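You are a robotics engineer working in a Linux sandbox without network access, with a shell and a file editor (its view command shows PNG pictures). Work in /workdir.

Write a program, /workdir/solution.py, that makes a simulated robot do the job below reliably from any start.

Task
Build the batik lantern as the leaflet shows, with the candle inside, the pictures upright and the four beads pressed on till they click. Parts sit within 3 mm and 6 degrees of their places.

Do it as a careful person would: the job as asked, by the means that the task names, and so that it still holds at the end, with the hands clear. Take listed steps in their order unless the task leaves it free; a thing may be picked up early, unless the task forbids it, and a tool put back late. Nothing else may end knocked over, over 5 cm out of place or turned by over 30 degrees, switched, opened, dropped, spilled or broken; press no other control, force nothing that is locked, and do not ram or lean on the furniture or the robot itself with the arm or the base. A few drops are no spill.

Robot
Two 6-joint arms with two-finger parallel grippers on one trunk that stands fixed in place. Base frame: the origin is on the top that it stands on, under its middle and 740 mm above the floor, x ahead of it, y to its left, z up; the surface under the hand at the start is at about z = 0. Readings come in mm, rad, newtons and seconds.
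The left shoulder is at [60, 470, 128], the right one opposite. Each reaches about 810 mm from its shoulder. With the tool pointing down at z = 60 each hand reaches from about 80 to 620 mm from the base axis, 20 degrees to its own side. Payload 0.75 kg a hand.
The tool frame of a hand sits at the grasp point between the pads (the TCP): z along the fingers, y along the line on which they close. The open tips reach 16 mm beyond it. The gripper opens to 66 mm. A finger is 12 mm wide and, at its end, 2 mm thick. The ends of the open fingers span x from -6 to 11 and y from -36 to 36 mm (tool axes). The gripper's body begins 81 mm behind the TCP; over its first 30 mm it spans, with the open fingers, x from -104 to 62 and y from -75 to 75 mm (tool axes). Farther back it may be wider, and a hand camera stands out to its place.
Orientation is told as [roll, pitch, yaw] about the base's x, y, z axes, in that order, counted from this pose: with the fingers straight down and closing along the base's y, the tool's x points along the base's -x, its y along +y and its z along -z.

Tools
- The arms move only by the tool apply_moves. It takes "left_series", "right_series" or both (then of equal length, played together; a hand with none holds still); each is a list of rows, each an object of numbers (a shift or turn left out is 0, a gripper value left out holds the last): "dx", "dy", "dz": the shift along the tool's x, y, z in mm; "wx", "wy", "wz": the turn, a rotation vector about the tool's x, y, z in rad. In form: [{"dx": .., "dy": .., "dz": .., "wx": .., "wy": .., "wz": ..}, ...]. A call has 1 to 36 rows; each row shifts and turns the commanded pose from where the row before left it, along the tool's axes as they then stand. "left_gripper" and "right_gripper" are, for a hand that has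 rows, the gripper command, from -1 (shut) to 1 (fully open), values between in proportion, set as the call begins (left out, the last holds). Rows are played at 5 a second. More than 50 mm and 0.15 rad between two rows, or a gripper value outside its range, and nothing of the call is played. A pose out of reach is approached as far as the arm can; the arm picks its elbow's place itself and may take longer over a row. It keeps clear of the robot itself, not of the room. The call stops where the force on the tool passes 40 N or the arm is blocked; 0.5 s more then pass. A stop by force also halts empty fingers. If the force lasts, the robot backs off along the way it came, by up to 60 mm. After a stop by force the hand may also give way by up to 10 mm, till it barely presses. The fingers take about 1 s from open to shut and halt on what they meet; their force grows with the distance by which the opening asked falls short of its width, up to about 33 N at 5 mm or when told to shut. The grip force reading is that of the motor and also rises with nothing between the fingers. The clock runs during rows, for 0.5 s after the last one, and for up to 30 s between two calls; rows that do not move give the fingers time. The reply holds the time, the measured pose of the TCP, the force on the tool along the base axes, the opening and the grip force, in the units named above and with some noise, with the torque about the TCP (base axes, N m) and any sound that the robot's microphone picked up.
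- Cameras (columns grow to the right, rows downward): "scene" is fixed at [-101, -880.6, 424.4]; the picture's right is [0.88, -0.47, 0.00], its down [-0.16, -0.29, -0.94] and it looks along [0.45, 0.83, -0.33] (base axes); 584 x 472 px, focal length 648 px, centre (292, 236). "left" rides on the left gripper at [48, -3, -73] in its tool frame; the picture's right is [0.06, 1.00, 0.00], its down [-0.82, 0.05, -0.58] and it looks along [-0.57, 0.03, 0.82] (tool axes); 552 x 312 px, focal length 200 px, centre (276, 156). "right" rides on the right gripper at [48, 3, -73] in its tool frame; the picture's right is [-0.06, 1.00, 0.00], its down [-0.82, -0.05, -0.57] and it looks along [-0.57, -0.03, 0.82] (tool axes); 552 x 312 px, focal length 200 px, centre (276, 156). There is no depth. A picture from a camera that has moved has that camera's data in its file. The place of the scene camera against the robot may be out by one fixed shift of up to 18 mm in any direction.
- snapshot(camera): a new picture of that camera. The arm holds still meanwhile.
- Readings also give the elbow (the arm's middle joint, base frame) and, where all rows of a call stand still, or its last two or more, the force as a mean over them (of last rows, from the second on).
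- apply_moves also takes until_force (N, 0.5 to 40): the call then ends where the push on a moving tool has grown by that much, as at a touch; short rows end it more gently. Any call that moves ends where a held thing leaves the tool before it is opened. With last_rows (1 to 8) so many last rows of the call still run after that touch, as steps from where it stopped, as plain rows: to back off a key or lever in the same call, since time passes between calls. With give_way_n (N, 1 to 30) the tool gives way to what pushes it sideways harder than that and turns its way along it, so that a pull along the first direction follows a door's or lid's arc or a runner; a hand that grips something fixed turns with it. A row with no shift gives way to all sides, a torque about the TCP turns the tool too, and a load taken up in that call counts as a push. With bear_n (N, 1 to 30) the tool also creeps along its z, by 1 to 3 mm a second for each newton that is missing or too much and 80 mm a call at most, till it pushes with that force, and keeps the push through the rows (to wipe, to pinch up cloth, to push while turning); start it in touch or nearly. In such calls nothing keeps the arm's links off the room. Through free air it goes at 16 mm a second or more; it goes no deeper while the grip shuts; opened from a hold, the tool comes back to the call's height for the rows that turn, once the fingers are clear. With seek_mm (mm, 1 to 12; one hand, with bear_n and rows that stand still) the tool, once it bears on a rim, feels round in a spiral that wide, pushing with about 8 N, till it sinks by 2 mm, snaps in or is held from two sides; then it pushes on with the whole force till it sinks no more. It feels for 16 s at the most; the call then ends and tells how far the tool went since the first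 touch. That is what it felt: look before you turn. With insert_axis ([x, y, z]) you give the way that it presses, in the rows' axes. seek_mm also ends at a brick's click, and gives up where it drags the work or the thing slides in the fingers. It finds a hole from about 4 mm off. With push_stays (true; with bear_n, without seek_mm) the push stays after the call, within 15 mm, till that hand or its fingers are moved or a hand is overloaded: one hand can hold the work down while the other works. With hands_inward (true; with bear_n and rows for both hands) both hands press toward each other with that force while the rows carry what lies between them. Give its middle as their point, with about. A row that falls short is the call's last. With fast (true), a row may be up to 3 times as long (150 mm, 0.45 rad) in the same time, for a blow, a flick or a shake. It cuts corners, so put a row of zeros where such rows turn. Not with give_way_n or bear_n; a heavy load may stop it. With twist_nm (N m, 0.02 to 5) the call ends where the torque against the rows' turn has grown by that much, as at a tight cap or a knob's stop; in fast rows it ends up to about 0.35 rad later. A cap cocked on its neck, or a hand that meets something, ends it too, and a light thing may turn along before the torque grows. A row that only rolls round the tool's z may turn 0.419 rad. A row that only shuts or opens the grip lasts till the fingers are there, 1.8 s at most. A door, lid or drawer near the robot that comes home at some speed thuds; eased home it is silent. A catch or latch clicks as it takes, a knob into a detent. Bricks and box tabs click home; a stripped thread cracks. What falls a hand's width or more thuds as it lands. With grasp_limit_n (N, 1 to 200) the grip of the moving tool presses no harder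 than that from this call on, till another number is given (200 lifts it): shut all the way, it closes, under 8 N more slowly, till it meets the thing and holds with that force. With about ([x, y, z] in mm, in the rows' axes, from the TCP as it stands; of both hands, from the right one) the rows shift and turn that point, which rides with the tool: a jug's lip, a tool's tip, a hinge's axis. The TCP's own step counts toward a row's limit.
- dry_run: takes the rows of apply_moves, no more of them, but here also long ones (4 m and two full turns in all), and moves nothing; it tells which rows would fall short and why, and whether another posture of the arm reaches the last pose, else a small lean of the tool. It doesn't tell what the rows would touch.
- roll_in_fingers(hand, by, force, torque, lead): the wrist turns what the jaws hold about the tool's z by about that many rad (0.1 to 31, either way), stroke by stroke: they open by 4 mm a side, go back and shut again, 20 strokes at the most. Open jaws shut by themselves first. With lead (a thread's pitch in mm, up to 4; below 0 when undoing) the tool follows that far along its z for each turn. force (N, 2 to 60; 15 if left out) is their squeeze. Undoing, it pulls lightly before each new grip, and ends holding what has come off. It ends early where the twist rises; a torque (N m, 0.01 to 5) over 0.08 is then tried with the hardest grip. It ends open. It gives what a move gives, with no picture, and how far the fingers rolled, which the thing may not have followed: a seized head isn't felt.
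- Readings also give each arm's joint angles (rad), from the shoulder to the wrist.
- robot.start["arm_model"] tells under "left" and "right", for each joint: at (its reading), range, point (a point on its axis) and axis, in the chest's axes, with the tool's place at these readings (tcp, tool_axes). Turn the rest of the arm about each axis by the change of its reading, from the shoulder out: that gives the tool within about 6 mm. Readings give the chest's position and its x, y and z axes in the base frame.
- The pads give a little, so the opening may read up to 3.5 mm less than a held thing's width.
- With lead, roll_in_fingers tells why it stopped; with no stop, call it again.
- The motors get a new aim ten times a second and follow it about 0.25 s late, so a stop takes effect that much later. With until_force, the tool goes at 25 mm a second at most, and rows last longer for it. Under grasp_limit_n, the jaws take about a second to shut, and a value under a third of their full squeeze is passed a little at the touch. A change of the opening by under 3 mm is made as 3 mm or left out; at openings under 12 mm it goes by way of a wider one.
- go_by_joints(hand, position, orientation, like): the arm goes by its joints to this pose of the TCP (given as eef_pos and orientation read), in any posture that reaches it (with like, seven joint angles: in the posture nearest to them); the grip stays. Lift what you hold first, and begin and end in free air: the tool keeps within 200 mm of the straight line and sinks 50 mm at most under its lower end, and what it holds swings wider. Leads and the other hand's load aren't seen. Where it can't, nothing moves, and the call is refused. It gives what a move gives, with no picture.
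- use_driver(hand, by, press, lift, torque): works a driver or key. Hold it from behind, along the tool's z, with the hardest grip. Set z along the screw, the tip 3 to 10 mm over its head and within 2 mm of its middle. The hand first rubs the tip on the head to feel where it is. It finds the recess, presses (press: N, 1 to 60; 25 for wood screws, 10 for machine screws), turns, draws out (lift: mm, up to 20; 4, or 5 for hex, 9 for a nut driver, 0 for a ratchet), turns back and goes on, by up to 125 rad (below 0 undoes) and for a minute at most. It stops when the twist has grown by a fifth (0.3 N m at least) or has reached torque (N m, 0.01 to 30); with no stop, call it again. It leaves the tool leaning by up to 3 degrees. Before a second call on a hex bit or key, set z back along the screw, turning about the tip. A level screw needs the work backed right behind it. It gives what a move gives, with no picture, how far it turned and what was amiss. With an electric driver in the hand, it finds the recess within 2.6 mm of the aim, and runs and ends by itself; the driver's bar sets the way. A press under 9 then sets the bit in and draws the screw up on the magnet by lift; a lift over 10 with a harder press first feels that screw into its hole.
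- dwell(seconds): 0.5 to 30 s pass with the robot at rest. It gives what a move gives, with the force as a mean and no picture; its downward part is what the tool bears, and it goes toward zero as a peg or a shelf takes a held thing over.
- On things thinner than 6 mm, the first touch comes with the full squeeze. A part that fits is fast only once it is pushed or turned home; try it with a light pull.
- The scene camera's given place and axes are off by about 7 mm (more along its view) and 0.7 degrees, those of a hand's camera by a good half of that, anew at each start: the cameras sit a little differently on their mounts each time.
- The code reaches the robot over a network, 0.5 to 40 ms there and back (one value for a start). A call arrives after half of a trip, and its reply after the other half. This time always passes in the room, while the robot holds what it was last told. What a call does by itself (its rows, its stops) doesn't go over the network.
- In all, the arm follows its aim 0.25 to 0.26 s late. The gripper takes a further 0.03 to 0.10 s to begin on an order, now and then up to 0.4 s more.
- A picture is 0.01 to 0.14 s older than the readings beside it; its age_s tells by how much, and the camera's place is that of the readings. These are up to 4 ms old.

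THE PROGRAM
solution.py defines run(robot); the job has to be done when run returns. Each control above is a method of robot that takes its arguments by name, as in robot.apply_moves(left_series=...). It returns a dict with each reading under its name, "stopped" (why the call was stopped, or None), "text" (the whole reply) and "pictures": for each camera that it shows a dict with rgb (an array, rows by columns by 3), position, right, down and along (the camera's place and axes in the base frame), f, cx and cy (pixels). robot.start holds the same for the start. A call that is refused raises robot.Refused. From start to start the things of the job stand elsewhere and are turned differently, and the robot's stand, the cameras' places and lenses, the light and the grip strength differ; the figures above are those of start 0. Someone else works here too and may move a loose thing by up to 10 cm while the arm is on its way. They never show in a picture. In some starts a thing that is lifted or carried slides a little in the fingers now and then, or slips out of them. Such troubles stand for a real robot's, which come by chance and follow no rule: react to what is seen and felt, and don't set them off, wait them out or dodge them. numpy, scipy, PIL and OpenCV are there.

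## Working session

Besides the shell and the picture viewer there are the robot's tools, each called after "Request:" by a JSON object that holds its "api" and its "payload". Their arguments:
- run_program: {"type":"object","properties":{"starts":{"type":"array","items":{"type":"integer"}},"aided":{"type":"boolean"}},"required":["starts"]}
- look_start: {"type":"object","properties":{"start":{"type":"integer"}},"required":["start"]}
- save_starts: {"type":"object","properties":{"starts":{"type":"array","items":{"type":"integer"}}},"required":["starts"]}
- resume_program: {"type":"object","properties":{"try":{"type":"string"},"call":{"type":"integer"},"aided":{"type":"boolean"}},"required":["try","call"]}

Start 0 reads:
clock: 0.0
left_eef_pos: [331.4, 126.7, 252.3]
left_orientation: [0.01, 0.007, 0.0]
left_contact_force: [0.5, -0.9, 0.3]
left_ft_torque: [-0.03, -0.02, 0.03]
left_opening: 66.0
left_grasp_force: 0.0
left_joint angles: [0.902, 0.298, 0.0, 1.087, -0.002, 1.768, 0.901]
left_elbow: [150.0, 356.0, 396.9]
right_eef_pos: [329.4, -129.5, 214.3]
right_orientation: [-0.011, 0.007, 0.0]
right_contact_force: [0.0, 0.2, -0.2]
right_ft_torque: [-0.01, -0.01, 0.01]
right_opening: 66.0
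right_grasp_force: 0.0
right_joint angles: [0.901, 0.269, 0.0, 1.262, 0.0, 1.625, 0.901]
right_elbow: [145.0, -363.1, 402.0]
chest position: [0.0, 0.1, 127.9]
chest axes: [[1.0, 0.0, 0.0], [0.0, 1.0, 0.0], [0.0, 0.0, 1.0]]
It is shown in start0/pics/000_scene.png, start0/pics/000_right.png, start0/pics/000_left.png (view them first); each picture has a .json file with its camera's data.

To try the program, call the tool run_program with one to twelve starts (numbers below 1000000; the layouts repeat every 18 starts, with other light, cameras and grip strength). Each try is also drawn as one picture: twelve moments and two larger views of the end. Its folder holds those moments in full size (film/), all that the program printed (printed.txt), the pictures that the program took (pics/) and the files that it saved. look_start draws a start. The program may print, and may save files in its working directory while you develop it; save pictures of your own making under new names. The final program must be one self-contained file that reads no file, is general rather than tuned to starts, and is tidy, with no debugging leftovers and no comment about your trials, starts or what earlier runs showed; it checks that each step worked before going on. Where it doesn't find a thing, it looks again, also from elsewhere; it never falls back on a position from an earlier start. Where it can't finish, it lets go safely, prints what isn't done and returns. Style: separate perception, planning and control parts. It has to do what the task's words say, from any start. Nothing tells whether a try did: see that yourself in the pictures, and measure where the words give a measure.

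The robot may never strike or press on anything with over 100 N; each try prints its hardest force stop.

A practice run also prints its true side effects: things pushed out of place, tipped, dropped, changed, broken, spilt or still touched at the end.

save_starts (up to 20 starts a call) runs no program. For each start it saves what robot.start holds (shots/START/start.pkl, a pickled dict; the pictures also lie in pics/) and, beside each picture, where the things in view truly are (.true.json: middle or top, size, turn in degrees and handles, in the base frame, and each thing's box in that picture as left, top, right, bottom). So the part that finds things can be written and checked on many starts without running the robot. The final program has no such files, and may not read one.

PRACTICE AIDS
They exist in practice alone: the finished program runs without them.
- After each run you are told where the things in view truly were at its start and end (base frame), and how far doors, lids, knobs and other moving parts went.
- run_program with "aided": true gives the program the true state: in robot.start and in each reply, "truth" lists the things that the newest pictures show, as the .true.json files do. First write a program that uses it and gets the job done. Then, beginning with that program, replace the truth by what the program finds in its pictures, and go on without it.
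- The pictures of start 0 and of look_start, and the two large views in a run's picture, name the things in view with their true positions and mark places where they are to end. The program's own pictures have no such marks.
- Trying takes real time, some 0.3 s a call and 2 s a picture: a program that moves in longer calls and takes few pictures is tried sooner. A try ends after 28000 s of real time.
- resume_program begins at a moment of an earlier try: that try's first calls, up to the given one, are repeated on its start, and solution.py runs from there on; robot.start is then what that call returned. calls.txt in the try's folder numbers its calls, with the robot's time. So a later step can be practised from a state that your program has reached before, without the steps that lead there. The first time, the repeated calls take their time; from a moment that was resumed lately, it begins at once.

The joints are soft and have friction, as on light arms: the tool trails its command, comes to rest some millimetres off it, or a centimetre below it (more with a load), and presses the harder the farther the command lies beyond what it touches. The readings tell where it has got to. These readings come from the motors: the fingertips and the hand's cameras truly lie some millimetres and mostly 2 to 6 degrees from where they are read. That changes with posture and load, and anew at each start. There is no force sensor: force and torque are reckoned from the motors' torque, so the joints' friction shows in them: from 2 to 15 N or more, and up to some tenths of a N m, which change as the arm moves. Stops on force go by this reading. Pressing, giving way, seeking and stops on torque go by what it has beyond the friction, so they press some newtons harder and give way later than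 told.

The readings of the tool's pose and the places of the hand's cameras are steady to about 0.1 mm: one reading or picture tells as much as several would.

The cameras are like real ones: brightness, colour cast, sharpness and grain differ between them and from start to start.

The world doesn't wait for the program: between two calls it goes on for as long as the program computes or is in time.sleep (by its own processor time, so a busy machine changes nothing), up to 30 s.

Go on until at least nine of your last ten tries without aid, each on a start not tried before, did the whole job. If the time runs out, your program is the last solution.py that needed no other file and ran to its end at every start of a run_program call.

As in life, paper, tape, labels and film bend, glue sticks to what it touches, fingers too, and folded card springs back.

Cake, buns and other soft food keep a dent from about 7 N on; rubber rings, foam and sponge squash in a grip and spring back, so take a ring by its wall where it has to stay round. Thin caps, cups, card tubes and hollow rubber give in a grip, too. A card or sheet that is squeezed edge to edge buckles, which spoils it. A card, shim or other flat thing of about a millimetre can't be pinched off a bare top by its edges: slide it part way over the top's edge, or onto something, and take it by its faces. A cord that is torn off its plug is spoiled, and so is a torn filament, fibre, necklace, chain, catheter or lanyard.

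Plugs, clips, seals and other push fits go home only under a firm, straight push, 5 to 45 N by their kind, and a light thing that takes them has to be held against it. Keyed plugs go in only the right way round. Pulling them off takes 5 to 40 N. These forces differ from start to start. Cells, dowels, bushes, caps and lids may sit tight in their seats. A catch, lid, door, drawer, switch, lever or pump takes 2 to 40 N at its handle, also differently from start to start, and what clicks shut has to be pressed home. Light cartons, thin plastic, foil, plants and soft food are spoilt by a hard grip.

```bash
cd /workdir; ls -laR . | head -50; cat start0/pics/*.json; nproc; free -g; python3 -V
```

```text
.:
total 16
drwxr-xr-x  4 agent agent 4096 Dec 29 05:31 .
drwxr-xr-x 22 root  root  4096 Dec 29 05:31 ..
drwxr-xr-x  2 agent agent 4096 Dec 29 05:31 pics
drwxr-xr-x  3 agent agent 4096 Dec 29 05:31 start0

./pics:
total 8
drwxr-xr-x 2 agent agent 4096 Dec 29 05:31 .
drwxr-xr-x 4 agent agent 4096 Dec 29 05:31 ..

./start0:
total 12
drwxr-xr-x 3 agent agent 4096 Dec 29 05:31 .
drwxr-xr-x 4 agent agent 4096 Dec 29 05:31 ..
drwxr-xr-x 2 agent agent 4096 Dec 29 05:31 pics

./start0/pics:
total 900
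drwxr-xr-x 2 agent agent   4096 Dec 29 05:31 .
drwxr-xr-x 3 agent agent   4096 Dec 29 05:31 ..
-rw-r--r-- 1 agent agent    195 Jan  1  1970 000_left.json
-rw-r--r-- 1 agent agent 233299 Jan  1  1970 000_left.png
-rw-r--r-- 1 agent agent    198 Jan  1  1970 000_right.json
-rw-r--r-- 1 agent agent 244435 Jan  1  1970 000_right.png
-rw-r--r-- 1 agent agent    194 Jan  1  1970 000_scene.json
-rw-r--r-- 1 agent agent 418331 Jan  1  1970 000_scene.png
{"position": [284.2, 122.7, 325.4], "right": [-0.0594, 0.9982, 0.0129], "down": [0.8206, 0.0415, 0.5701], "along": [0.5684, 0.0445, -0.8215], "f": 200.1, "cx": 276.0, "cy": 156.0, "age_s": 0.016}{"position": [281.7, -125.8, 287.4], "right": [0.0593, 0.9982, -0.0087], "down": [0.8214, -0.0439, 0.5687], "along": [0.5673, -0.0409, -0.8225], "f": 200.1, "cx": 276.0, "cy": 156.0, "age_s": 0.038}{"position": [-101.0, -880.6, 424.4], "right": [0.8816, -0.4719, 0.0], "down": [-0.1571, -0.2934, -0.943], "along": [0.445, 0.8314, -0.3328], "f": 648.4, "cx": 292.0, "cy": 236.0, "age_s": 0.07}2
               total        used        free      shared  buff/cache   available
Mem:               3           0           3           0           0           3
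Swap:              0           0           0
Python 3.13.15
```

View /workdir/start0/pics/000_scene.png

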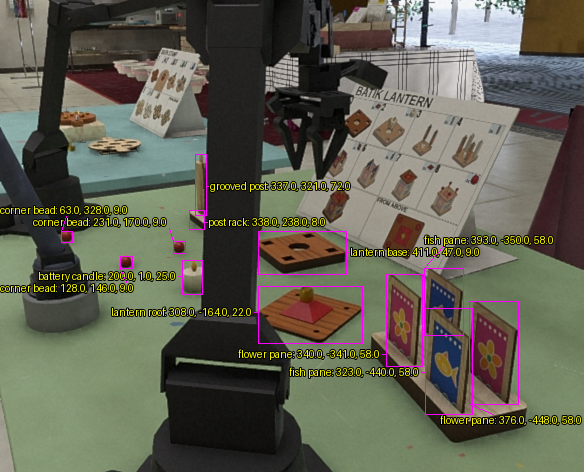

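View /workdir/start0/pics/000_right.png

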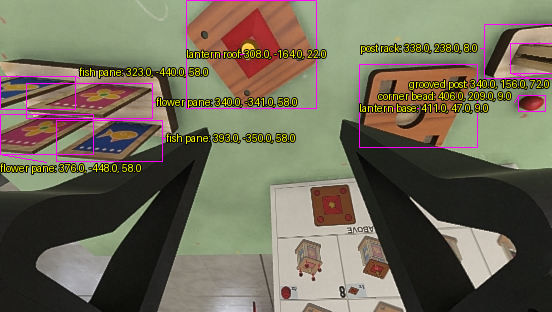

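View /workdir/start0/pics/000_left.png

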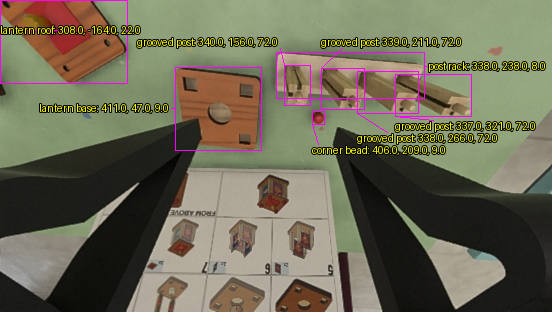

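Request:
{"api": "save_starts", "payload": {"starts": [0,1,2,3,4,5,6,7,8,9,10,11,12,13,14,15,16,17]}}

```text
shots/0: start.pkl, pics/000_scene.true.json, pics/000_right.true.json, pics/000_left.true.json
shots/1: start.pkl, pics/000_scene.true.json, pics/000_right.true.json, pics/000_left.true.json
shots/2: start.pkl, pics/000_scene.true.json, pics/000_right.true.json, pics/000_left.true.json
shots/3: start.pkl, pics/000_scene.true.json, pics/000_right.true.json, pics/000_left.true.json
shots/4: start.pkl, pics/000_scene.true.json, pics/000_right.true.json, pics/000_left.true.json
shots/5: start.pkl, pics/000_scene.true.json, pics/000_right.true.json, pics/000_left.true.json
shots/6: start.pkl, pics/000_scene.true.json, pics/000_right.true.json, pics/000_left.true.json
shots/7: start.pkl, pics/000_scene.true.json, pics/000_right.true.json, pics/000_left.true.json
shots/8: start.pkl, pics/000_scene.true.json, pics/000_right.true.json, pics/000_left.true.json
shots/9: start.pkl, pics/000_scene.true.json, pics/000_right.true.json, pics/000_left.true.json
shots/10: start.pkl, pics/000_scene.true.json, pics/000_right.true.json, pics/000_left.true.json
shots/11: start.pkl, pics/000_scene.true.json, pics/000_right.true.json, pics/000_left.true.json
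shots/12: start.pkl, pics/000_scene.true.json, pics/000_right.true.json, pics/000_left.true.json
shots/13: start.pkl, pics/000_scene.true.json, pics/000_right.true.json, pics/000_left.true.json
shots/14: start.pkl, pics/000_scene.true.json, pics/000_right.true.json, pics/000_left.true.json
shots/15: start.pkl, pics/000_scene.true.json, pics/000_right.true.json, pics/000_left.true.json
shots/16: start.pkl, pics/000_scene.true.json, pics/000_right.true.json, pics/000_left.true.json
shots/17: start.pkl, pics/000_scene.true.json, pics/000_right.true.json, pics/000_left.true.json
```

Request:
{"api": "look_start", "payload": {"start": 1}}

```text
clock: 0.0
left_eef_pos: [324.8, 141.6, 214.5]
left_orientation: [0.009, 0.007, -0.002]
left_contact_force: [0.3, -0.5, -0.3]
left_ft_torque: [0.01, 0.0, -0.01]
left_opening: 66.1
left_grasp_force: 0.0
left_joint angles: [0.892, 0.222, 0.0, 1.326, 0.0, 1.606, 0.89]
left_elbow: [137.8, 373.0, 408.0]
right_eef_pos: [273.6, -96.6, 277.1]
right_orientation: [-0.01, 0.005, 0.002]
right_contact_force: [-0.1, -0.3, -0.1]
right_ft_torque: [-0.04, -0.01, 0.01]
right_opening: 66.1
right_grasp_force: 0.1
right_joint angles: [1.051, 0.291, 0.0, 1.014, 0.0, 1.848, 1.049]
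right_elbow: [130.9, -346.0, 398.0]
chest position: [0.2, 0.1, 128.0]
chest axes: [[1.0, -0.0002, 0.0], [0.0002, 1.0, 0.0], [0.0, 0.0, 1.0]]
pictures: runs/002_start1/pics/000_scene.png, runs/002_start1/pics/000_right.png, runs/002_start1/pics/000_left.png
```

```bash
cd /workdir; ls shots/0 shots/0/pics; cat shots/0/pics/000_scene.true.json; echo; cat shots/0/pics/000_left.true.json; echo; python3 -c "
import pickle
s=pickle.load(open('shots/0/start.pkl','rb'))
for k,v in s.items():
    if k!='pictures': print(k,v)
print({k:list(v.keys()) for k,v in s['pictures'].items()})
"; pip list 2>/dev/null
```

```text
shots/0:
pics
start.pkl

shots/0/pics:
000_left.json
000_left.png
000_left.true.json
000_right.json
000_right.png
000_right.true.json
000_scene.json
000_scene.png
000_scene.true.json
{"time_s": 0.0, "things": [{"name": "lantern base", "centre": [411.0, 47.0, 9.0], "size": [124.0, 124.0, 18.0], "yaw": -91.0, "tilt": 0, "foot_top_z": [0.0, 18.0], "box": [258, 231, 346, 274]}, {"name": "battery candle", "centre": [200.0, 1.0, 25.0], "size": [38.0, 38.0, 49.0], "yaw": -45.0, "tilt": 0, "foot_top_z": [0.0, 49.0], "box": [182, 260, 202, 294]}, {"name": "grooved post", "centre": [337.0, 321.0, 72.0], "size": [20.0, 20.0, 132.0], "yaw": -89.0, "tilt": 0, "foot_top_z": [6.0, 139.0], "box": [195, 154, 206, 215]}, {"name": "grooved post", "centre": [338.0, 266.0, 72.0], "size": [20.0, 20.0, 132.0], "yaw": 1.0, "tilt": 0, "foot_top_z": [6.0, 139.0]}, {"name": "grooved post", "centre": [339.0, 211.0, 72.0], "size": [20.0, 20.0, 132.0], "yaw": -89.0, "tilt": 0, "foot_top_z": [6.0, 139.0]}, {"name": "grooved post", "centre": [340.0, 156.0, 72.0], "size": [20.0, 20.0, 132.0], "yaw": -179.0, "tilt": 0, "foot_top_z": [6.0, 139.0]}, {"name": "flower pane", "centre": [340.0, -341.0,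 58.0], "size": [73.0, 4.0, 104.0], "yaw": -99.0, "tilt": 0, "foot_top_z": [6.0, 110.0], "box": [386, 274, 422, 366]}, {"name": "flower pane", "centre": [376.0, -448.0, 58.0], "size": [73.0, 4.0, 104.0], "yaw": -99.0, "tilt": 0, "foot_top_z": [6.0, 110.0], "box": [469, 301, 518, 404]}, {"name": "fish pane", "centre": [323.0, -440.0, 58.0], "size": [73.0, 4.0, 104.0], "yaw": -99.0, "tilt": 0, "foot_top_z": [6.0, 110.0], "box": [425, 308, 472, 414]}, {"name": "fish pane", "centre": [393.0, -350.0, 58.0], "size": [73.0, 4.0, 104.0], "yaw": -99.0, "tilt": 0, "foot_top_z": [6.0, 110.0], "box": [424, 268, 463, 335]}, {"name": "lantern roof", "centre": [308.0, -164.0, 22.0], "size": [120.0, 120.0, 44.0], "yaw": -61.0, "tilt": 0, "foot_top_z": [0.0, 44.0], "box": [258, 286, 362, 343]}, {"name": "corner bead", "centre": [128.0, 146.0, 9.0], "size": [20.0, 20.0, 18.0], "yaw": 14.0, "tilt": 0, "foot_top_z": [0.0, 18.0], "box": [120, 256, 132, 268]}, {"name": "corner bead", "centre": [406.0, 209.0, 9.0], "size": [20.0, 20.0, 18.0], "yaw": 6.0, "tilt": 0, "foot_top_z": [0.0, 18.0]}, {"name": "corner bead", "centre": [231.0, 170.0, 9.0], "size": [20.0, 20.0, 18.0], "yaw": 73.0, "tilt": 0, "foot_top_z": [0.0, 18.0], "box": [173, 241, 185, 253]}, {"name": "corner bead", "centre": [63.0, 328.0, 9.0], "size": [20.0, 20.0, 18.0], "yaw": 114.0, "tilt": 0, "foot_top_z": [0.0, 18.0], "box": [61, 231, 72, 242]}, {"name": "post rack", "centre": [338.0, 238.0, 8.0], "size": [210.0, 52.0, 16.0], "yaw": -89.0, "tilt": 0, "foot_top_z": [0.0, 16.0], "box": [189, 210, 204, 229]}]}
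{"time_s": 0.0, "things": [{"name": "lantern base", "centre": [411.0, 47.0, 9.0], "size": [124.0, 124.0, 18.0], "yaw": -91.0, "tilt": 0, "foot_top_z": [0.0, 18.0], "box": [175, 67, 261, 150]}, {"name": "battery candle", "centre": [200.0, 1.0, 25.0], "size": [38.0, 38.0, 49.0], "yaw": -45.0, "tilt": 0, "foot_top_z": [0.0, 49.0]}, {"name": "grooved post", "centre": [337.0, 321.0, 72.0], "size": [20.0, 20.0, 132.0], "yaw": -89.0, "tilt": 0, "foot_top_z": [6.0, 139.0], "box": [395, 74, 471, 116]}, {"name": "grooved post", "centre": [338.0, 266.0, 72.0], "size": [20.0, 20.0, 132.0], "yaw": 1.0, "tilt": 0, "foot_top_z": [6.0, 139.0], "box": [357, 71, 418, 113]}, {"name": "grooved post", "centre": [339.0, 211.0, 72.0], "size": [20.0, 20.0, 132.0], "yaw": -89.0, "tilt": 0, "foot_top_z": [6.0, 139.0], "box": [321, 68, 364, 109]}, {"name": "grooved post", "centre": [340.0, 156.0, 72.0], "size": [20.0, 20.0, 132.0], "yaw": -179.0, "tilt": 0, "foot_top_z": [6.0, 139.0], "box": [284, 65, 310, 105]}, {"name": "flower pane", "centre": [340.0, -341.0, 58.0], "size": [73.0, 4.0, 104.0], "yaw": -99.0, "tilt": 0, "foot_top_z": [6.0, 110.0]}, {"name": "flower pane", "centre": [376.0, -448.0, 58.0], "size": [73.0, 4.0, 104.0], "yaw": -99.0, "tilt": 0, "foot_top_z": [6.0, 110.0]}, {"name": "fish pane", "centre": [323.0, -440.0, 58.0], "size": [73.0, 4.0, 104.0], "yaw": -99.0, "tilt": 0, "foot_top_z": [6.0, 110.0]}, {"name": "fish pane", "centre": [393.0, -350.0, 58.0], "size": [73.0, 4.0, 104.0], "yaw": -99.0, "tilt": 0, "foot_top_z": [6.0, 110.0]}, {"name": "lantern roof", "centre": [308.0, -164.0, 22.0], "size": [120.0, 120.0, 44.0], "yaw": -61.0, "tilt": 0, "foot_top_z": [0.0, 44.0], "box": [0, 0, 127, 83]}, {"name": "corner bead", "centre": [128.0, 146.0, 9.0], "size": [20.0, 20.0, 18.0],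 "yaw": 14.0, "tilt": 0, "foot_top_z": [0.0, 18.0]}, {"name": "corner bead", "centre": [406.0, 209.0, 9.0], "size": [20.0, 20.0, 18.0], "yaw": 6.0, "tilt": 0, "foot_top_z": [0.0, 18.0], "box": [312, 111, 324, 124]}, {"name": "corner bead", "centre": [231.0, 170.0, 9.0], "size": [20.0, 20.0, 18.0], "yaw": 73.0, "tilt": 0, "foot_top_z": [0.0, 18.0]}, {"name": "corner bead", "centre": [63.0, 328.0, 9.0], "size": [20.0, 20.0, 18.0], "yaw": 114.0, "tilt": 0, "foot_top_z": [0.0, 18.0]}, {"name": "post rack", "centre": [338.0, 238.0, 8.0], "size": [210.0, 52.0, 16.0], "yaw": -89.0, "tilt": 0, "foot_top_z": [0.0, 16.0], "box": [276, 52, 424, 98]}]}
stopped None
text clock: 0.0
left_eef_pos: [331.4, 126.7, 252.3]
left_orientation: [0.01, 0.007, 0.0]
left_contact_force: [0.5, -0.9, 0.3]
left_ft_torque: [-0.03, -0.02, 0.03]
left_opening: 66.0
left_grasp_force: 0.0
left_joint angles: [0.902, 0.298, 0.0, 1.087, -0.002, 1.768, 0.901]
left_elbow: [150.0, 356.0, 396.9]
right_eef_pos: [329.4, -129.5, 214.3]
right_orientation: [-0.011, 0.007, 0.0]
right_contact_force: [0.0, 0.2, -0.2]
right_ft_torque: [-0.01, -0.01, 0.01]
right_opening: 66.0
right_grasp_force: 0.0
right_joint angles: [0.901, 0.269, 0.0, 1.262, 0.0, 1.625, 0.901]
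right_elbow: [145.0, -363.1, 402.0]
chest position: [0.0, 0.1, 127.9]
chest axes: [[1.0, 0.0, 0.0], [0.0, 1.0, 0.0], [0.0, 0.0, 1.0]]
clock 0.0
left_eef_pos [331.4, 126.7, 252.3]
left_orientation [0.01, 0.007, 0.0]
left_contact_force [0.5, -0.9, 0.3]
left_ft_torque [-0.03, -0.02, 0.03]
left_opening 66.0
left_grasp_force 0.0
left_joint angles [0.902, 0.298, 0.0, 1.087, -0.002, 1.768, 0.901]
left_elbow [150.0, 356.0, 396.9]
right_eef_pos [329.4, -129.5, 214.3]
right_orientation [-0.011, 0.007, 0.0]
right_contact_force [0.0, 0.2, -0.2]
right_ft_torque [-0.01, -0.01, 0.01]
right_opening 66.0
right_grasp_force 0.0
right_joint angles [0.901, 0.269, 0.0, 1.262, 0.0, 1.625, 0.901]
right_elbow [145.0, -363.1, 402.0]
chest position [0.0, 0.1, 127.9]
chest axes [[1.0, 0.0, 0.0], [0.0, 1.0, 0.0], [0.0, 0.0, 1.0]]
arm_model {'left': {'at': [0.90268, 0.29897, 0.0, 1.08769, -0.00105, 1.76784, 0.90146], 'range': [[-3.05433, 3.05433], [-1.81514, 1.22173], [0.0, 0.0], [0.03491, 3.10669], [-3.05433, 3.05433], [-1.8326, 2.19911], [-3.05433, 3.05433]], 'point': [[60.0, 470.0, -48.0], [60.0, 470.0, 0.0], [60.0, 470.0, 0.0], [150.0, 356.0, 269.2], [271.8, 201.6, 305.8], [332.7, 124.4, 324.1], [332.0, 125.6, 219.4]], 'axis': [[0.0, 0.0, -1.0], [0.785, 0.6195, 0.0], [0.0, 0.0, 0.0], [0.785, 0.6195, 0.0], [-0.609, 0.7718, -0.183], [0.7849, 0.6196, 0.0011], [0.0072, -0.0109, 0.9999]], 'slides': [False, False, False, False, False, False, False], 'tcp': [331.3, 126.6, 124.4], 'tool_axes': [[-1.0, 0.0003, 0.0064], [0.0004, 0.9999, 0.0108], [-0.0064, 0.0109, -0.9999]]}, 'right': {'at': [0.90129, 0.26826, 0.0, 1.261, 0.00035, 1.6256, 0.89989], 'range': [[-3.05433, 3.05433], [-1.81514, 1.22173], [0.0, 0.0], [0.03491, 3.10669], [-3.05433, 3.05433], [-1.8326, 2.19911], [-3.05433, 3.05433]], 'point': [[60.0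, -470.0, -48.0], [60.0, -470.0, 0.0], [60.0, -470.0, 0.0], [145.0, -362.6, 273.5], [269.0, -205.9, 281.8], [331.0, -127.6, 285.9], [330.1, -128.6, 181.2]], 'axis': [[0.0, 0.0, 1.0], [-0.7842, 0.6206, 0.0], [0.0, 0.0, 0.0], [-0.7842, 0.6206, 0.0], [0.62, 0.7835, 0.0414], [-0.7842, 0.6206, 0.0003], [-0.0086, -0.0104, -0.9999]], 'slides': [False, False, False, False, False, False, False], 'tcp': [329.4, -129.6, 86.2], 'tool_axes': [[-1.0, -0.0006, 0.0078], [-0.0007, 0.9999, -0.0104], [-0.0078, -0.0104, -0.9999]]}}
{'scene': ['position', 'right', 'down', 'along', 'f', 'cx', 'cy', 'age_s', 'rgb'], 'right': ['position', 'right', 'down', 'along', 'f', 'cx', 'cy', 'age_s', 'rgb'], 'left': ['position', 'right', 'down', 'along', 'f', 'cx', 'cy', 'age_s', 'rgb']}
```

View /workdir/runs/002_start1/pics/000_scene.png

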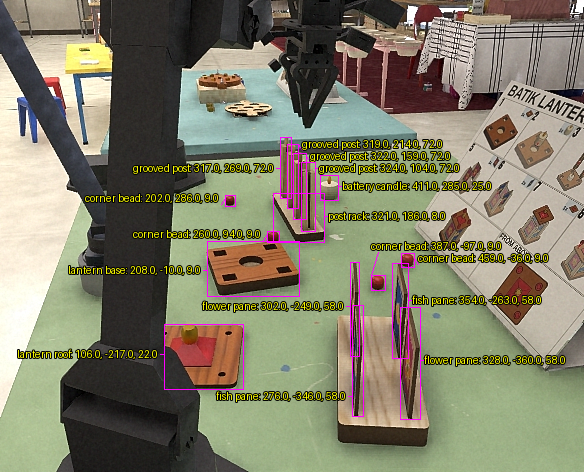

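```bash
cd /workdir; mkdir -p dev v; cat > dev/layouts.py <<'E'
import json,pickle,numpy as np,cv2
tiles=[]
for s in range(18):
    T={}
    th=[]
    for c in ['scene','left','right']:
        for t in json.load(open(f'shots/{s}/pics/000_{c}.true.json'))['things']:
            T[(t['name'],tuple(t['centre']))]=t
    st=pickle.load(open(f'shots/{s}/start.pkl','rb'))
    print('---',s,len(T),st['left_eef_pos'],st['right_eef_pos'],st['pictures']['scene']['position'],st['pictures']['left']['f'])
    im=np.full((330,520,3),255,np.uint8)
    P=lambda x,y:(int(260-y*0.42),int(290-x*0.42))
    for k,t in sorted(T.items()):
        print('  ',t['name'],t['centre'],t['size'],t['yaw'],t['tilt'])
        c=t['centre'];a=np.radians(t['yaw']);R=np.array([[np.cos(a),-np.sin(a)],[np.sin(a),np.cos(a)]])
        pts=[P(*(np.array(c[:2])+R@np.array([i*t['size'][0]/2,j*t['size'][1]/2]))) for i,j in[(1,1),(1,-1),(-1,-1),(-1,1)]]
        col={'lantern base':(0,100,200),'battery candle':(0,200,200),'grooved post':(0,0,0),'flower pane':(200,0,200),'fish pane':(255,0,0),'lantern roof':(0,0,255),'corner bead':(0,0,150)}.get(t['name'],(120,120,120))
        cv2.polylines(im,[np.array(pts)],True,col,1)
    for y in(470,-470): cv2.circle(im,P(60,y),20,(0,0,0),1)
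    cv2.putText(im,str(s),(5,20),0,0.7,(0,0,0),2)
    cv2.drawMarker(im,P(0,0),(0,0,0))
    cv2.rectangle(im,(0,0),(519,329),(0,0,0))
    tiles.append(im)
cv2.imwrite('v/layouts.png',np.vstack([np.hstack(tiles[i*3:i*3+3]) for i in range(6)]))
ims=[cv2.imread(f'shots/{s}/pics/000_scene.png') for s in range(18)]
print([i.shape for i in ims])
E
python3 dev/layouts.py > v/layouts.txt; head -60 v/layouts.txt; grep -e --- v/layouts.txt; tail -1 v/layouts.txt; grep -v -e --- v/layouts.txt | sed 's/\[[^]]*\]//' | awk '{$NF="";$(NF-1)="";print}' | sort | uniq -c
```

```text
--- 0 16 [331.4, 126.7, 252.3] [329.4, -129.5, 214.3] [-101.  -880.6  424.4] 200.1
   battery candle [200.0, 1.0, 25.0] [38.0, 38.0, 49.0] -45.0 0
   corner bead [63.0, 328.0, 9.0] [20.0, 20.0, 18.0] 114.0 0
   corner bead [128.0, 146.0, 9.0] [20.0, 20.0, 18.0] 14.0 0
   corner bead [231.0, 170.0, 9.0] [20.0, 20.0, 18.0] 73.0 0
   corner bead [406.0, 209.0, 9.0] [20.0, 20.0, 18.0] 6.0 0
   fish pane [323.0, -440.0, 58.0] [73.0, 4.0, 104.0] -99.0 0
   fish pane [393.0, -350.0, 58.0] [73.0, 4.0, 104.0] -99.0 0
   flower pane [340.0, -341.0, 58.0] [73.0, 4.0, 104.0] -99.0 0
   flower pane [376.0, -448.0, 58.0] [73.0, 4.0, 104.0] -99.0 0
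   grooved post [337.0, 321.0, 72.0] [20.0, 20.0, 132.0] -89.0 0
   grooved post [338.0, 266.0, 72.0] [20.0, 20.0, 132.0] 1.0 0
   grooved post [339.0, 211.0, 72.0] [20.0, 20.0, 132.0] -89.0 0
   grooved post [340.0, 156.0, 72.0] [20.0, 20.0, 132.0] -179.0 0
   lantern base [411.0, 47.0, 9.0] [124.0, 124.0, 18.0] -91.0 0
   lantern roof [308.0, -164.0, 22.0] [120.0, 120.0, 44.0] -61.0 0
   post rack [338.0, 238.0, 8.0] [210.0, 52.0, 16.0] -89.0 0
--- 1 16 [324.8, 141.6, 214.5] [273.6, -96.6, 277.1] [ 114.9 -822.5  444.4] 200.1
   battery candle [411.0, 285.0, 25.0] [38.0, 38.0, 49.0] -9.0 0
   corner bead [202.0, 286.0, 9.0] [20.0, 20.0, 18.0] 179.0 0
   corner bead [260.0, 94.0, 9.0] [20.0, 20.0, 18.0] -150.0 0
   corner bead [387.0, -97.0, 9.0] [20.0, 20.0, 18.0] 166.0 0
   corner bead [459.0, -36.0, 9.0] [20.0, 20.0, 18.0] -70.0 0
   fish pane [276.0, -346.0, 58.0] [73.0, 4.0, 104.0] -105.0 0
   fish pane [354.0, -263.0, 58.0] [73.0, 4.0, 104.0] -105.0 0
   flower pane [302.0, -249.0, 58.0] [73.0, 4.0, 104.0] -105.0 0
   flower pane [328.0, -360.0, 58.0] [73.0, 4.0, 104.0] -105.0 0
   grooved post [317.0, 269.0, 72.0] [20.0, 20.0, 132.0] -88.0 0
   grooved post [319.0, 214.0, 72.0] [20.0, 20.0, 132.0] 2.0 0
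   grooved post [322.0, 159.0, 72.0] [20.0, 20.0, 132.0] -88.0 0
   grooved post [324.0, 104.0, 72.0] [20.0, 20.0, 132.0] -178.0 0
   lantern base [208.0, -10.0, 9.0] [124.0, 124.0, 18.0] -175.0 0
   lantern roof [106.0, -217.0, 22.0] [120.0, 120.0, 44.0] 79.0 0
   post rack [321.0, 186.0, 8.0] [210.0, 52.0, 16.0] -88.0 0
--- 2 16 [324.6, 142.3, 214.6] [370.4, -193.4, 214.2] [ 82.9 879.8 492.1] 200.1
   corner bead [138.0, 169.0, 9.0] [20.0, 20.0, 18.0] -148.0 0
   corner bead [234.0, 108.0, 9.0] [20.0, 20.0, 18.0] -35.0 0
   corner bead [271.0, 150.0, 9.0] [20.0, 20.0, 18.0] 67.0 0
   corner bead [343.0, 119.0, 9.0] [20.0, 20.0, 18.0] -51.0 0
   fish pane [326.0, -347.0, 58.0] [73.0, 4.0, 104.0] -93.0 0
   fish pane [385.0, -250.0, 58.0] [73.0, 4.0, 104.0] -93.0 0
   flower pane [331.0, -247.0, 58.0] [73.0, 4.0, 104.0] -93.0 0
   flower pane [380.0, -350.0, 58.0] [73.0, 4.0, 104.0] -93.0 0
   grooved post [293.0, 454.0, 72.0] [20.0, 20.0, 132.0] -78.0 0
   grooved post [304.0, 400.0, 72.0] [20.0, 20.0, 132.0] 12.0 0
   grooved post [316.0, 346.0, 72.0] [20.0, 20.0, 132.0] -78.0 0
   grooved post [327.0, 293.0, 72.0] [20.0, 20.0, 132.0] -168.0 0
   lantern base [137.0, -17.0, 9.0] [124.0, 124.0, 18.0] -5.0 0
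   lantern roof [340.0, -42.0, 22.0] [120.0, 120.0, 44.0] -106.0 0
   leaflet [566.0, 13.0, 133.0] [420.0, 193.0, 265.0] -96.0 0
   pane rack [356.0, -299.0, 12.0] [200.0, 90.0, 24.0] -93.0 0
--- 3 15 [382.9, 637.2, 200.5] [250.1, -779.7, 203.2] [  20.7 -499.8 1245.4] 200.1
   battery candle [134.0, 277.0, 25.0] [38.0, 38.0, 49.0] -150.0 0
   corner bead [195.0, 401.0, 9.0] [20.0, 20.0, 18.0] 75.0 0
   corner bead [250.0, 73.0, 9.0] [20.0, 20.0, 18.0] 98.0 0
   corner bead [278.0, 156.0, 9.0] [20.0, 20.0, 18.0] 50.0 0
   corner bead [377.0, 388.0, 9.0] [20.0, 20.0, 18.0] -159.0 0
   fish pane [429.0, -335.0, 58.0] [73.0, 4.0, 104.0] -107.0 0
   fish pane [510.0, -256.0, 58.0] [73.0, 4.0, 104.0] -107.0 0
   flower pane [459.0, -239.0, 58.0] [73.0, 4.0, 104.0] -107.0 0
--- 0 16 [331.4, 126.7, 252.3] [329.4, -129.5, 214.3] [-101.  -880.6  424.4] 200.1
--- 1 16 [324.8, 141.6, 214.5] [273.6, -96.6, 277.1] [ 114.9 -822.5  444.4] 200.1
--- 2 16 [324.6, 142.3, 214.6] [370.4, -193.4, 214.2] [ 82.9 879.8 492.1] 200.1
--- 3 15 [382.9, 637.2, 200.5] [250.1, -779.7, 203.2] [  20.7 -499.8 1245.4] 200.1
--- 4 16 [299.3, 189.5, 294.6] [336.6, -110.7, 244.6] [-397.9 1421.   763.7] 200.1
--- 5 16 [279.5, 311.9, 313.3] [289.7, -7.0, 213.0] [-516.1 1471.1  569. ] 200.1
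--- 6 16 [290.1, 9.0, 212.7] [312.3, -278.1, 327.3] [-468.7 -559.3  486.4] 200.1
--- 7 16 [289.4, 14.3, 213.4] [346.4, -398.0, 240.9] [-349.9  504.8  318.5] 200.1
--- 8 16 [344.8, 81.6, 212.7] [355.8, -220.6, 240.6] [-286.9 -591.8  469.7] 200.1
--- 9 16 [380.7, 173.7, 214.8] [353.0, -224.4, 216.1] [ 76.9 789.4 432.8] 200.1
--- 10 16 [335.3, 114.6, 214.5] [314.0, -164.8, 244.3] [-360.3  495.4  446.2] 200.1
--- 11 16 [336.0, 112.6, 214.5] [319.4, -153.9, 214.5] [-415.6 -468.9  479.6] 200.1
--- 12 16 [340.6, 96.6, 213.9] [323.3, -144.8, 272.8] [-664.1  782.   511.4] 200.1
--- 13 16 [351.0, 51.1, 212.2] [393.6, -271.6, 215.0] [ 246.6 -872.4  339.4] 200.1
--- 14 16 [335.7, 114.0, 214.0] [391.3, -236.1, 214.7] [-446.2 1357.1  712.3] 200.1
--- 15 16 [304.0, 182.1, 295.5] [332.5, -122.4, 252.9] [-22.6 798.9 343.7] 200.1
--- 16 16 [290.1, 8.1, 212.6] [278.5, -312.7, 340.8] [-352.4  455.3  311.6] 200.1
--- 17 16 [292.5, 200.6, 298.4] [341.7, -91.1, 212.8] [ 16.4 939.2 387.6] 200.1
[(472, 584, 3), (472, 584, 3), (472, 584, 3), (472, 584, 3), (472, 584, 3), (472, 584, 3), (472, 584, 3), (472, 584, 3), (472, 584, 3), (472, 584, 3), (472, 584, 3), (472, 584, 3), (472, 584, 3), (472, 584, 3), (472, 584, 3), (472, 584, 3), (472, 584, 3), (472, 584, 3)]
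     16 battery candle [38.0, 38.0, 49.0]  
     67 corner bead [20.0, 20.0, 18.0]  
     36 fish pane [73.0, 4.0, 104.0]  
     36 flower pane [73.0, 4.0, 104.0]  
     72 grooved post [20.0, 20.0, 132.0]  
     18 lantern base [124.0, 124.0, 18.0]  
     18 lantern roof [120.0, 120.0, 44.0]  
      2 leaflet [420.0, 193.0, 265.0]  
      9 pane rack [200.0, 90.0, 24.0]  
     13 post rack [210.0, 52.0, 16.0]  awk: cmd. line:1: (FILENAME=- FNR=288) fatal: attempt to access field -1
```

View /workdir/v/layouts.png

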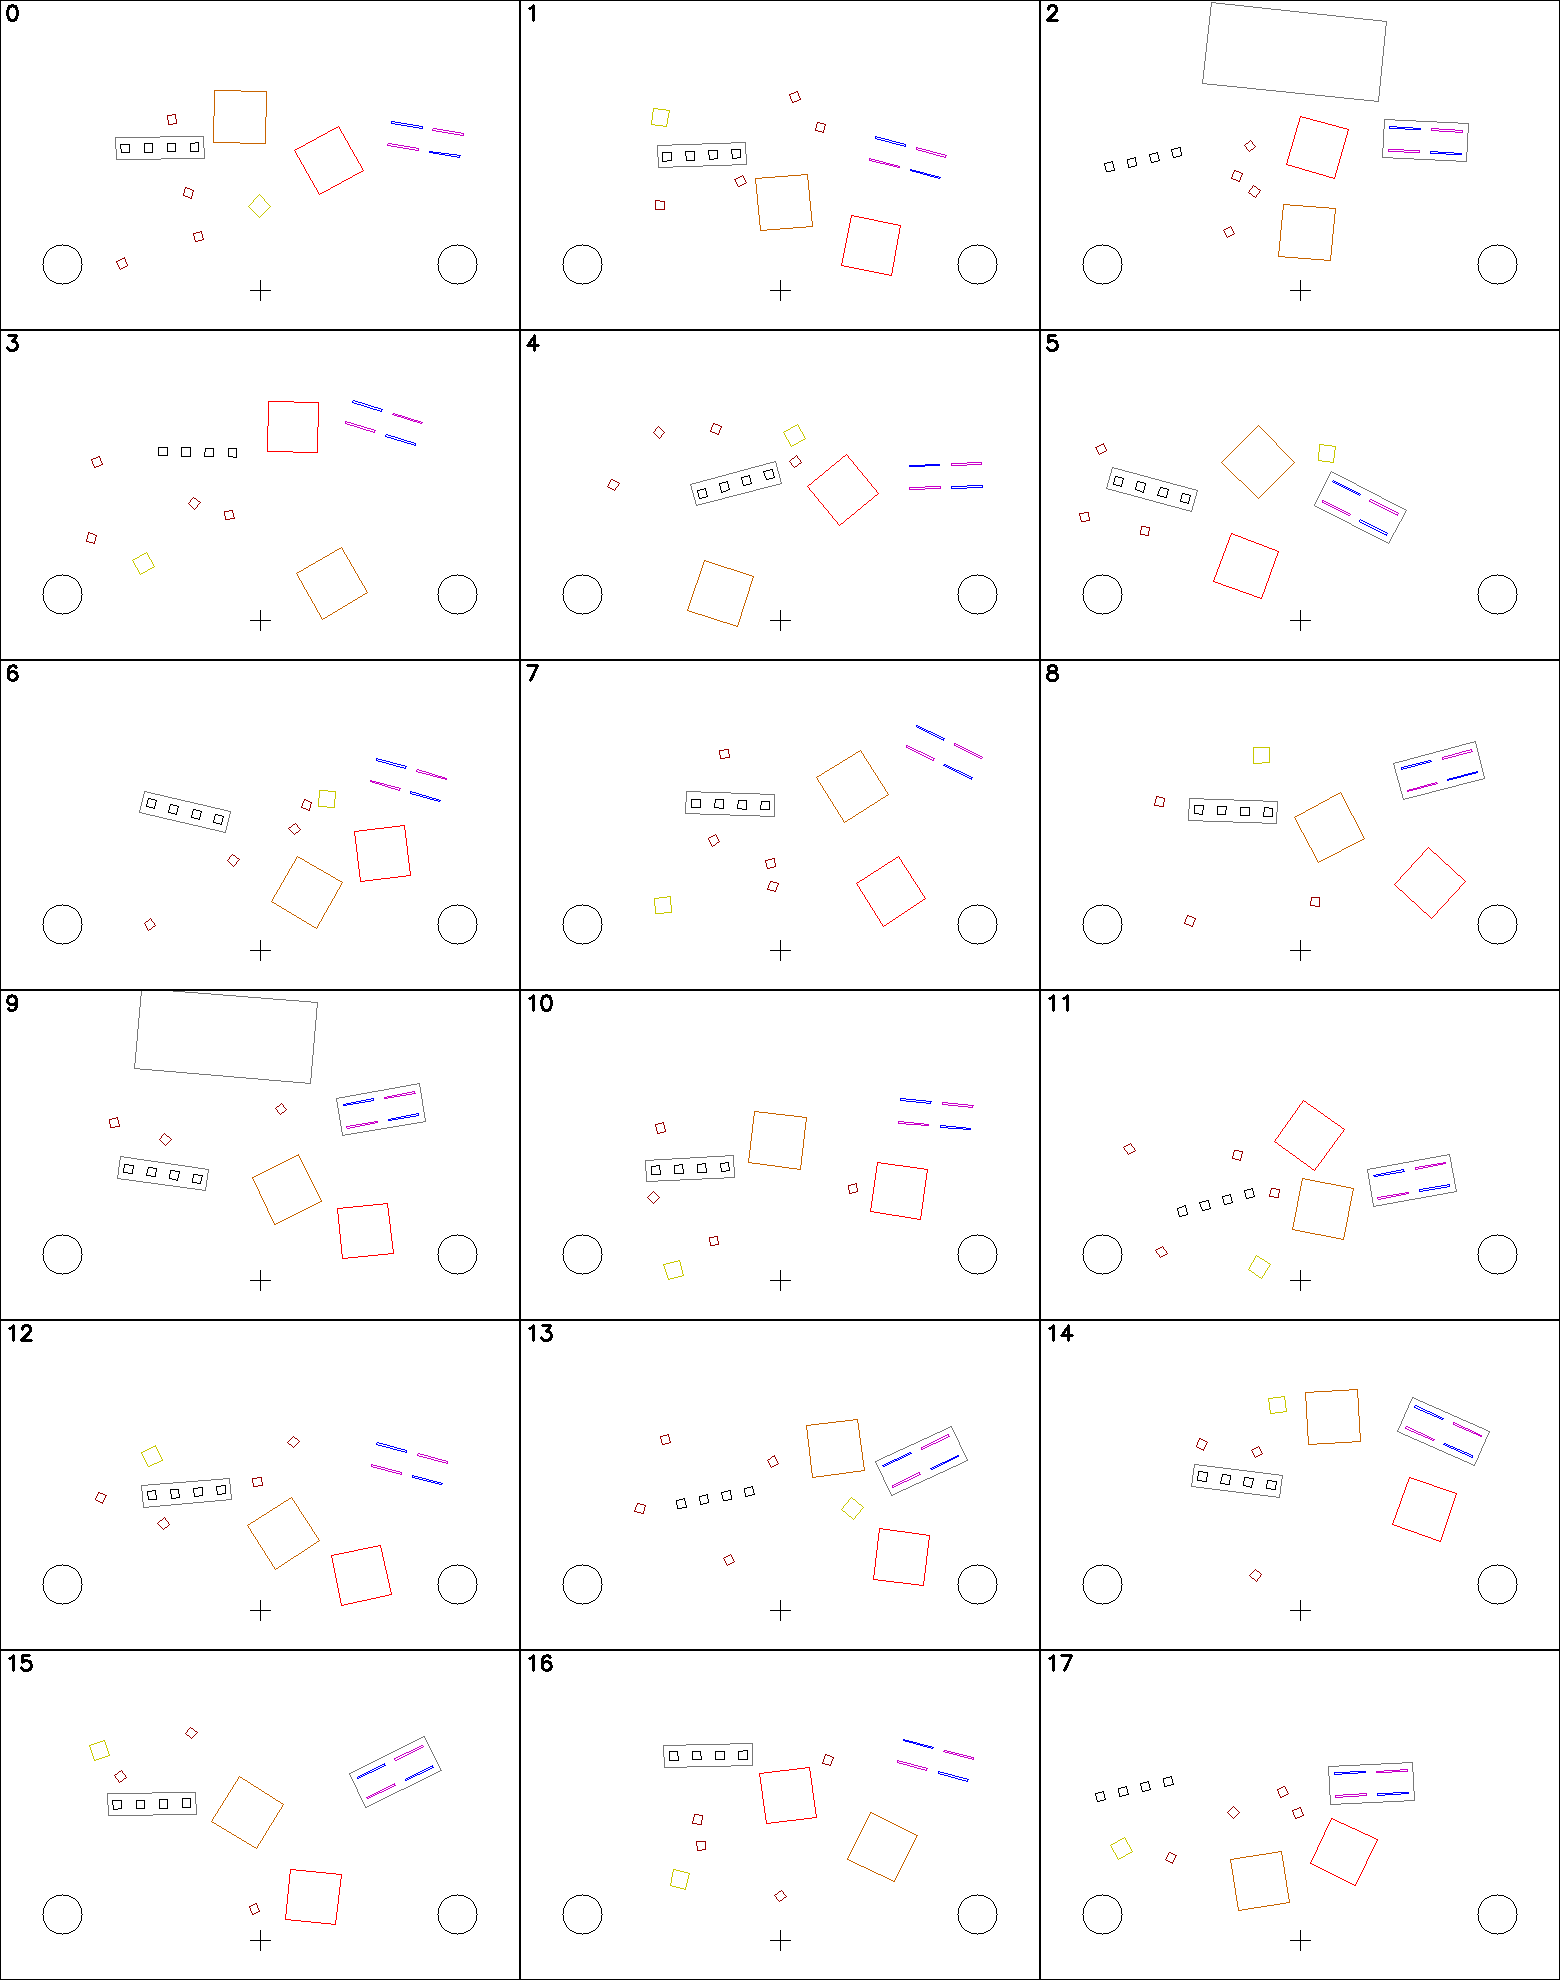

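```bash
cd /workdir; cat > dev/sheet.py <<'E'
import cv2,numpy as np,sys
def sheet(files,cols,out,scale=1.0,label=True):
    ims=[]
    for f in files:
        im=cv2.imread(f) if isinstance(f,str) else f
        if scale!=1: im=cv2.resize(im,None,fx=scale,fy=scale,interpolation=cv2.INTER_CUBIC if scale>1 else cv2.INTER_AREA)
        if label and isinstance(f,str):
            im=im.copy();t='/'.join(f.split('/')[-3::2]) if 'shots' in f else f.split('/')[-1]
            cv2.putText(im,t,(3,im.shape[0]-5),0,0.45,(0,255,255),1)
        ims.append(im)
    h=max(i.shape[0] for i in ims);w=max(i.shape[1] for i in ims)
    ims=[cv2.copyMakeBorder(i,0,h-i.shape[0],0,w-i.shape[1],0) for i in ims]
    while len(ims)%cols: ims.append(np.zeros_like(ims[0]))
    cv2.imwrite(out,np.vstack([np.hstack(ims[i:i+cols]) for i in range(0,len(ims),cols)]))
if __name__=='__main__':
    sheet(sys.argv[4:],int(sys.argv[2]),sys.argv[1],float(sys.argv[3]))
E
python3 dev/sheet.py v/a.png 3 1 shots/{2,3,4,5,6,7,8,9,10}/pics/000_scene.png
python3 dev/sheet.py v/b.png 3 1 shots/{2,4,5,6,7,8,9,10,11,12,13,14,15,16,17}/pics/000_right.png
```

```text
(no output)
```

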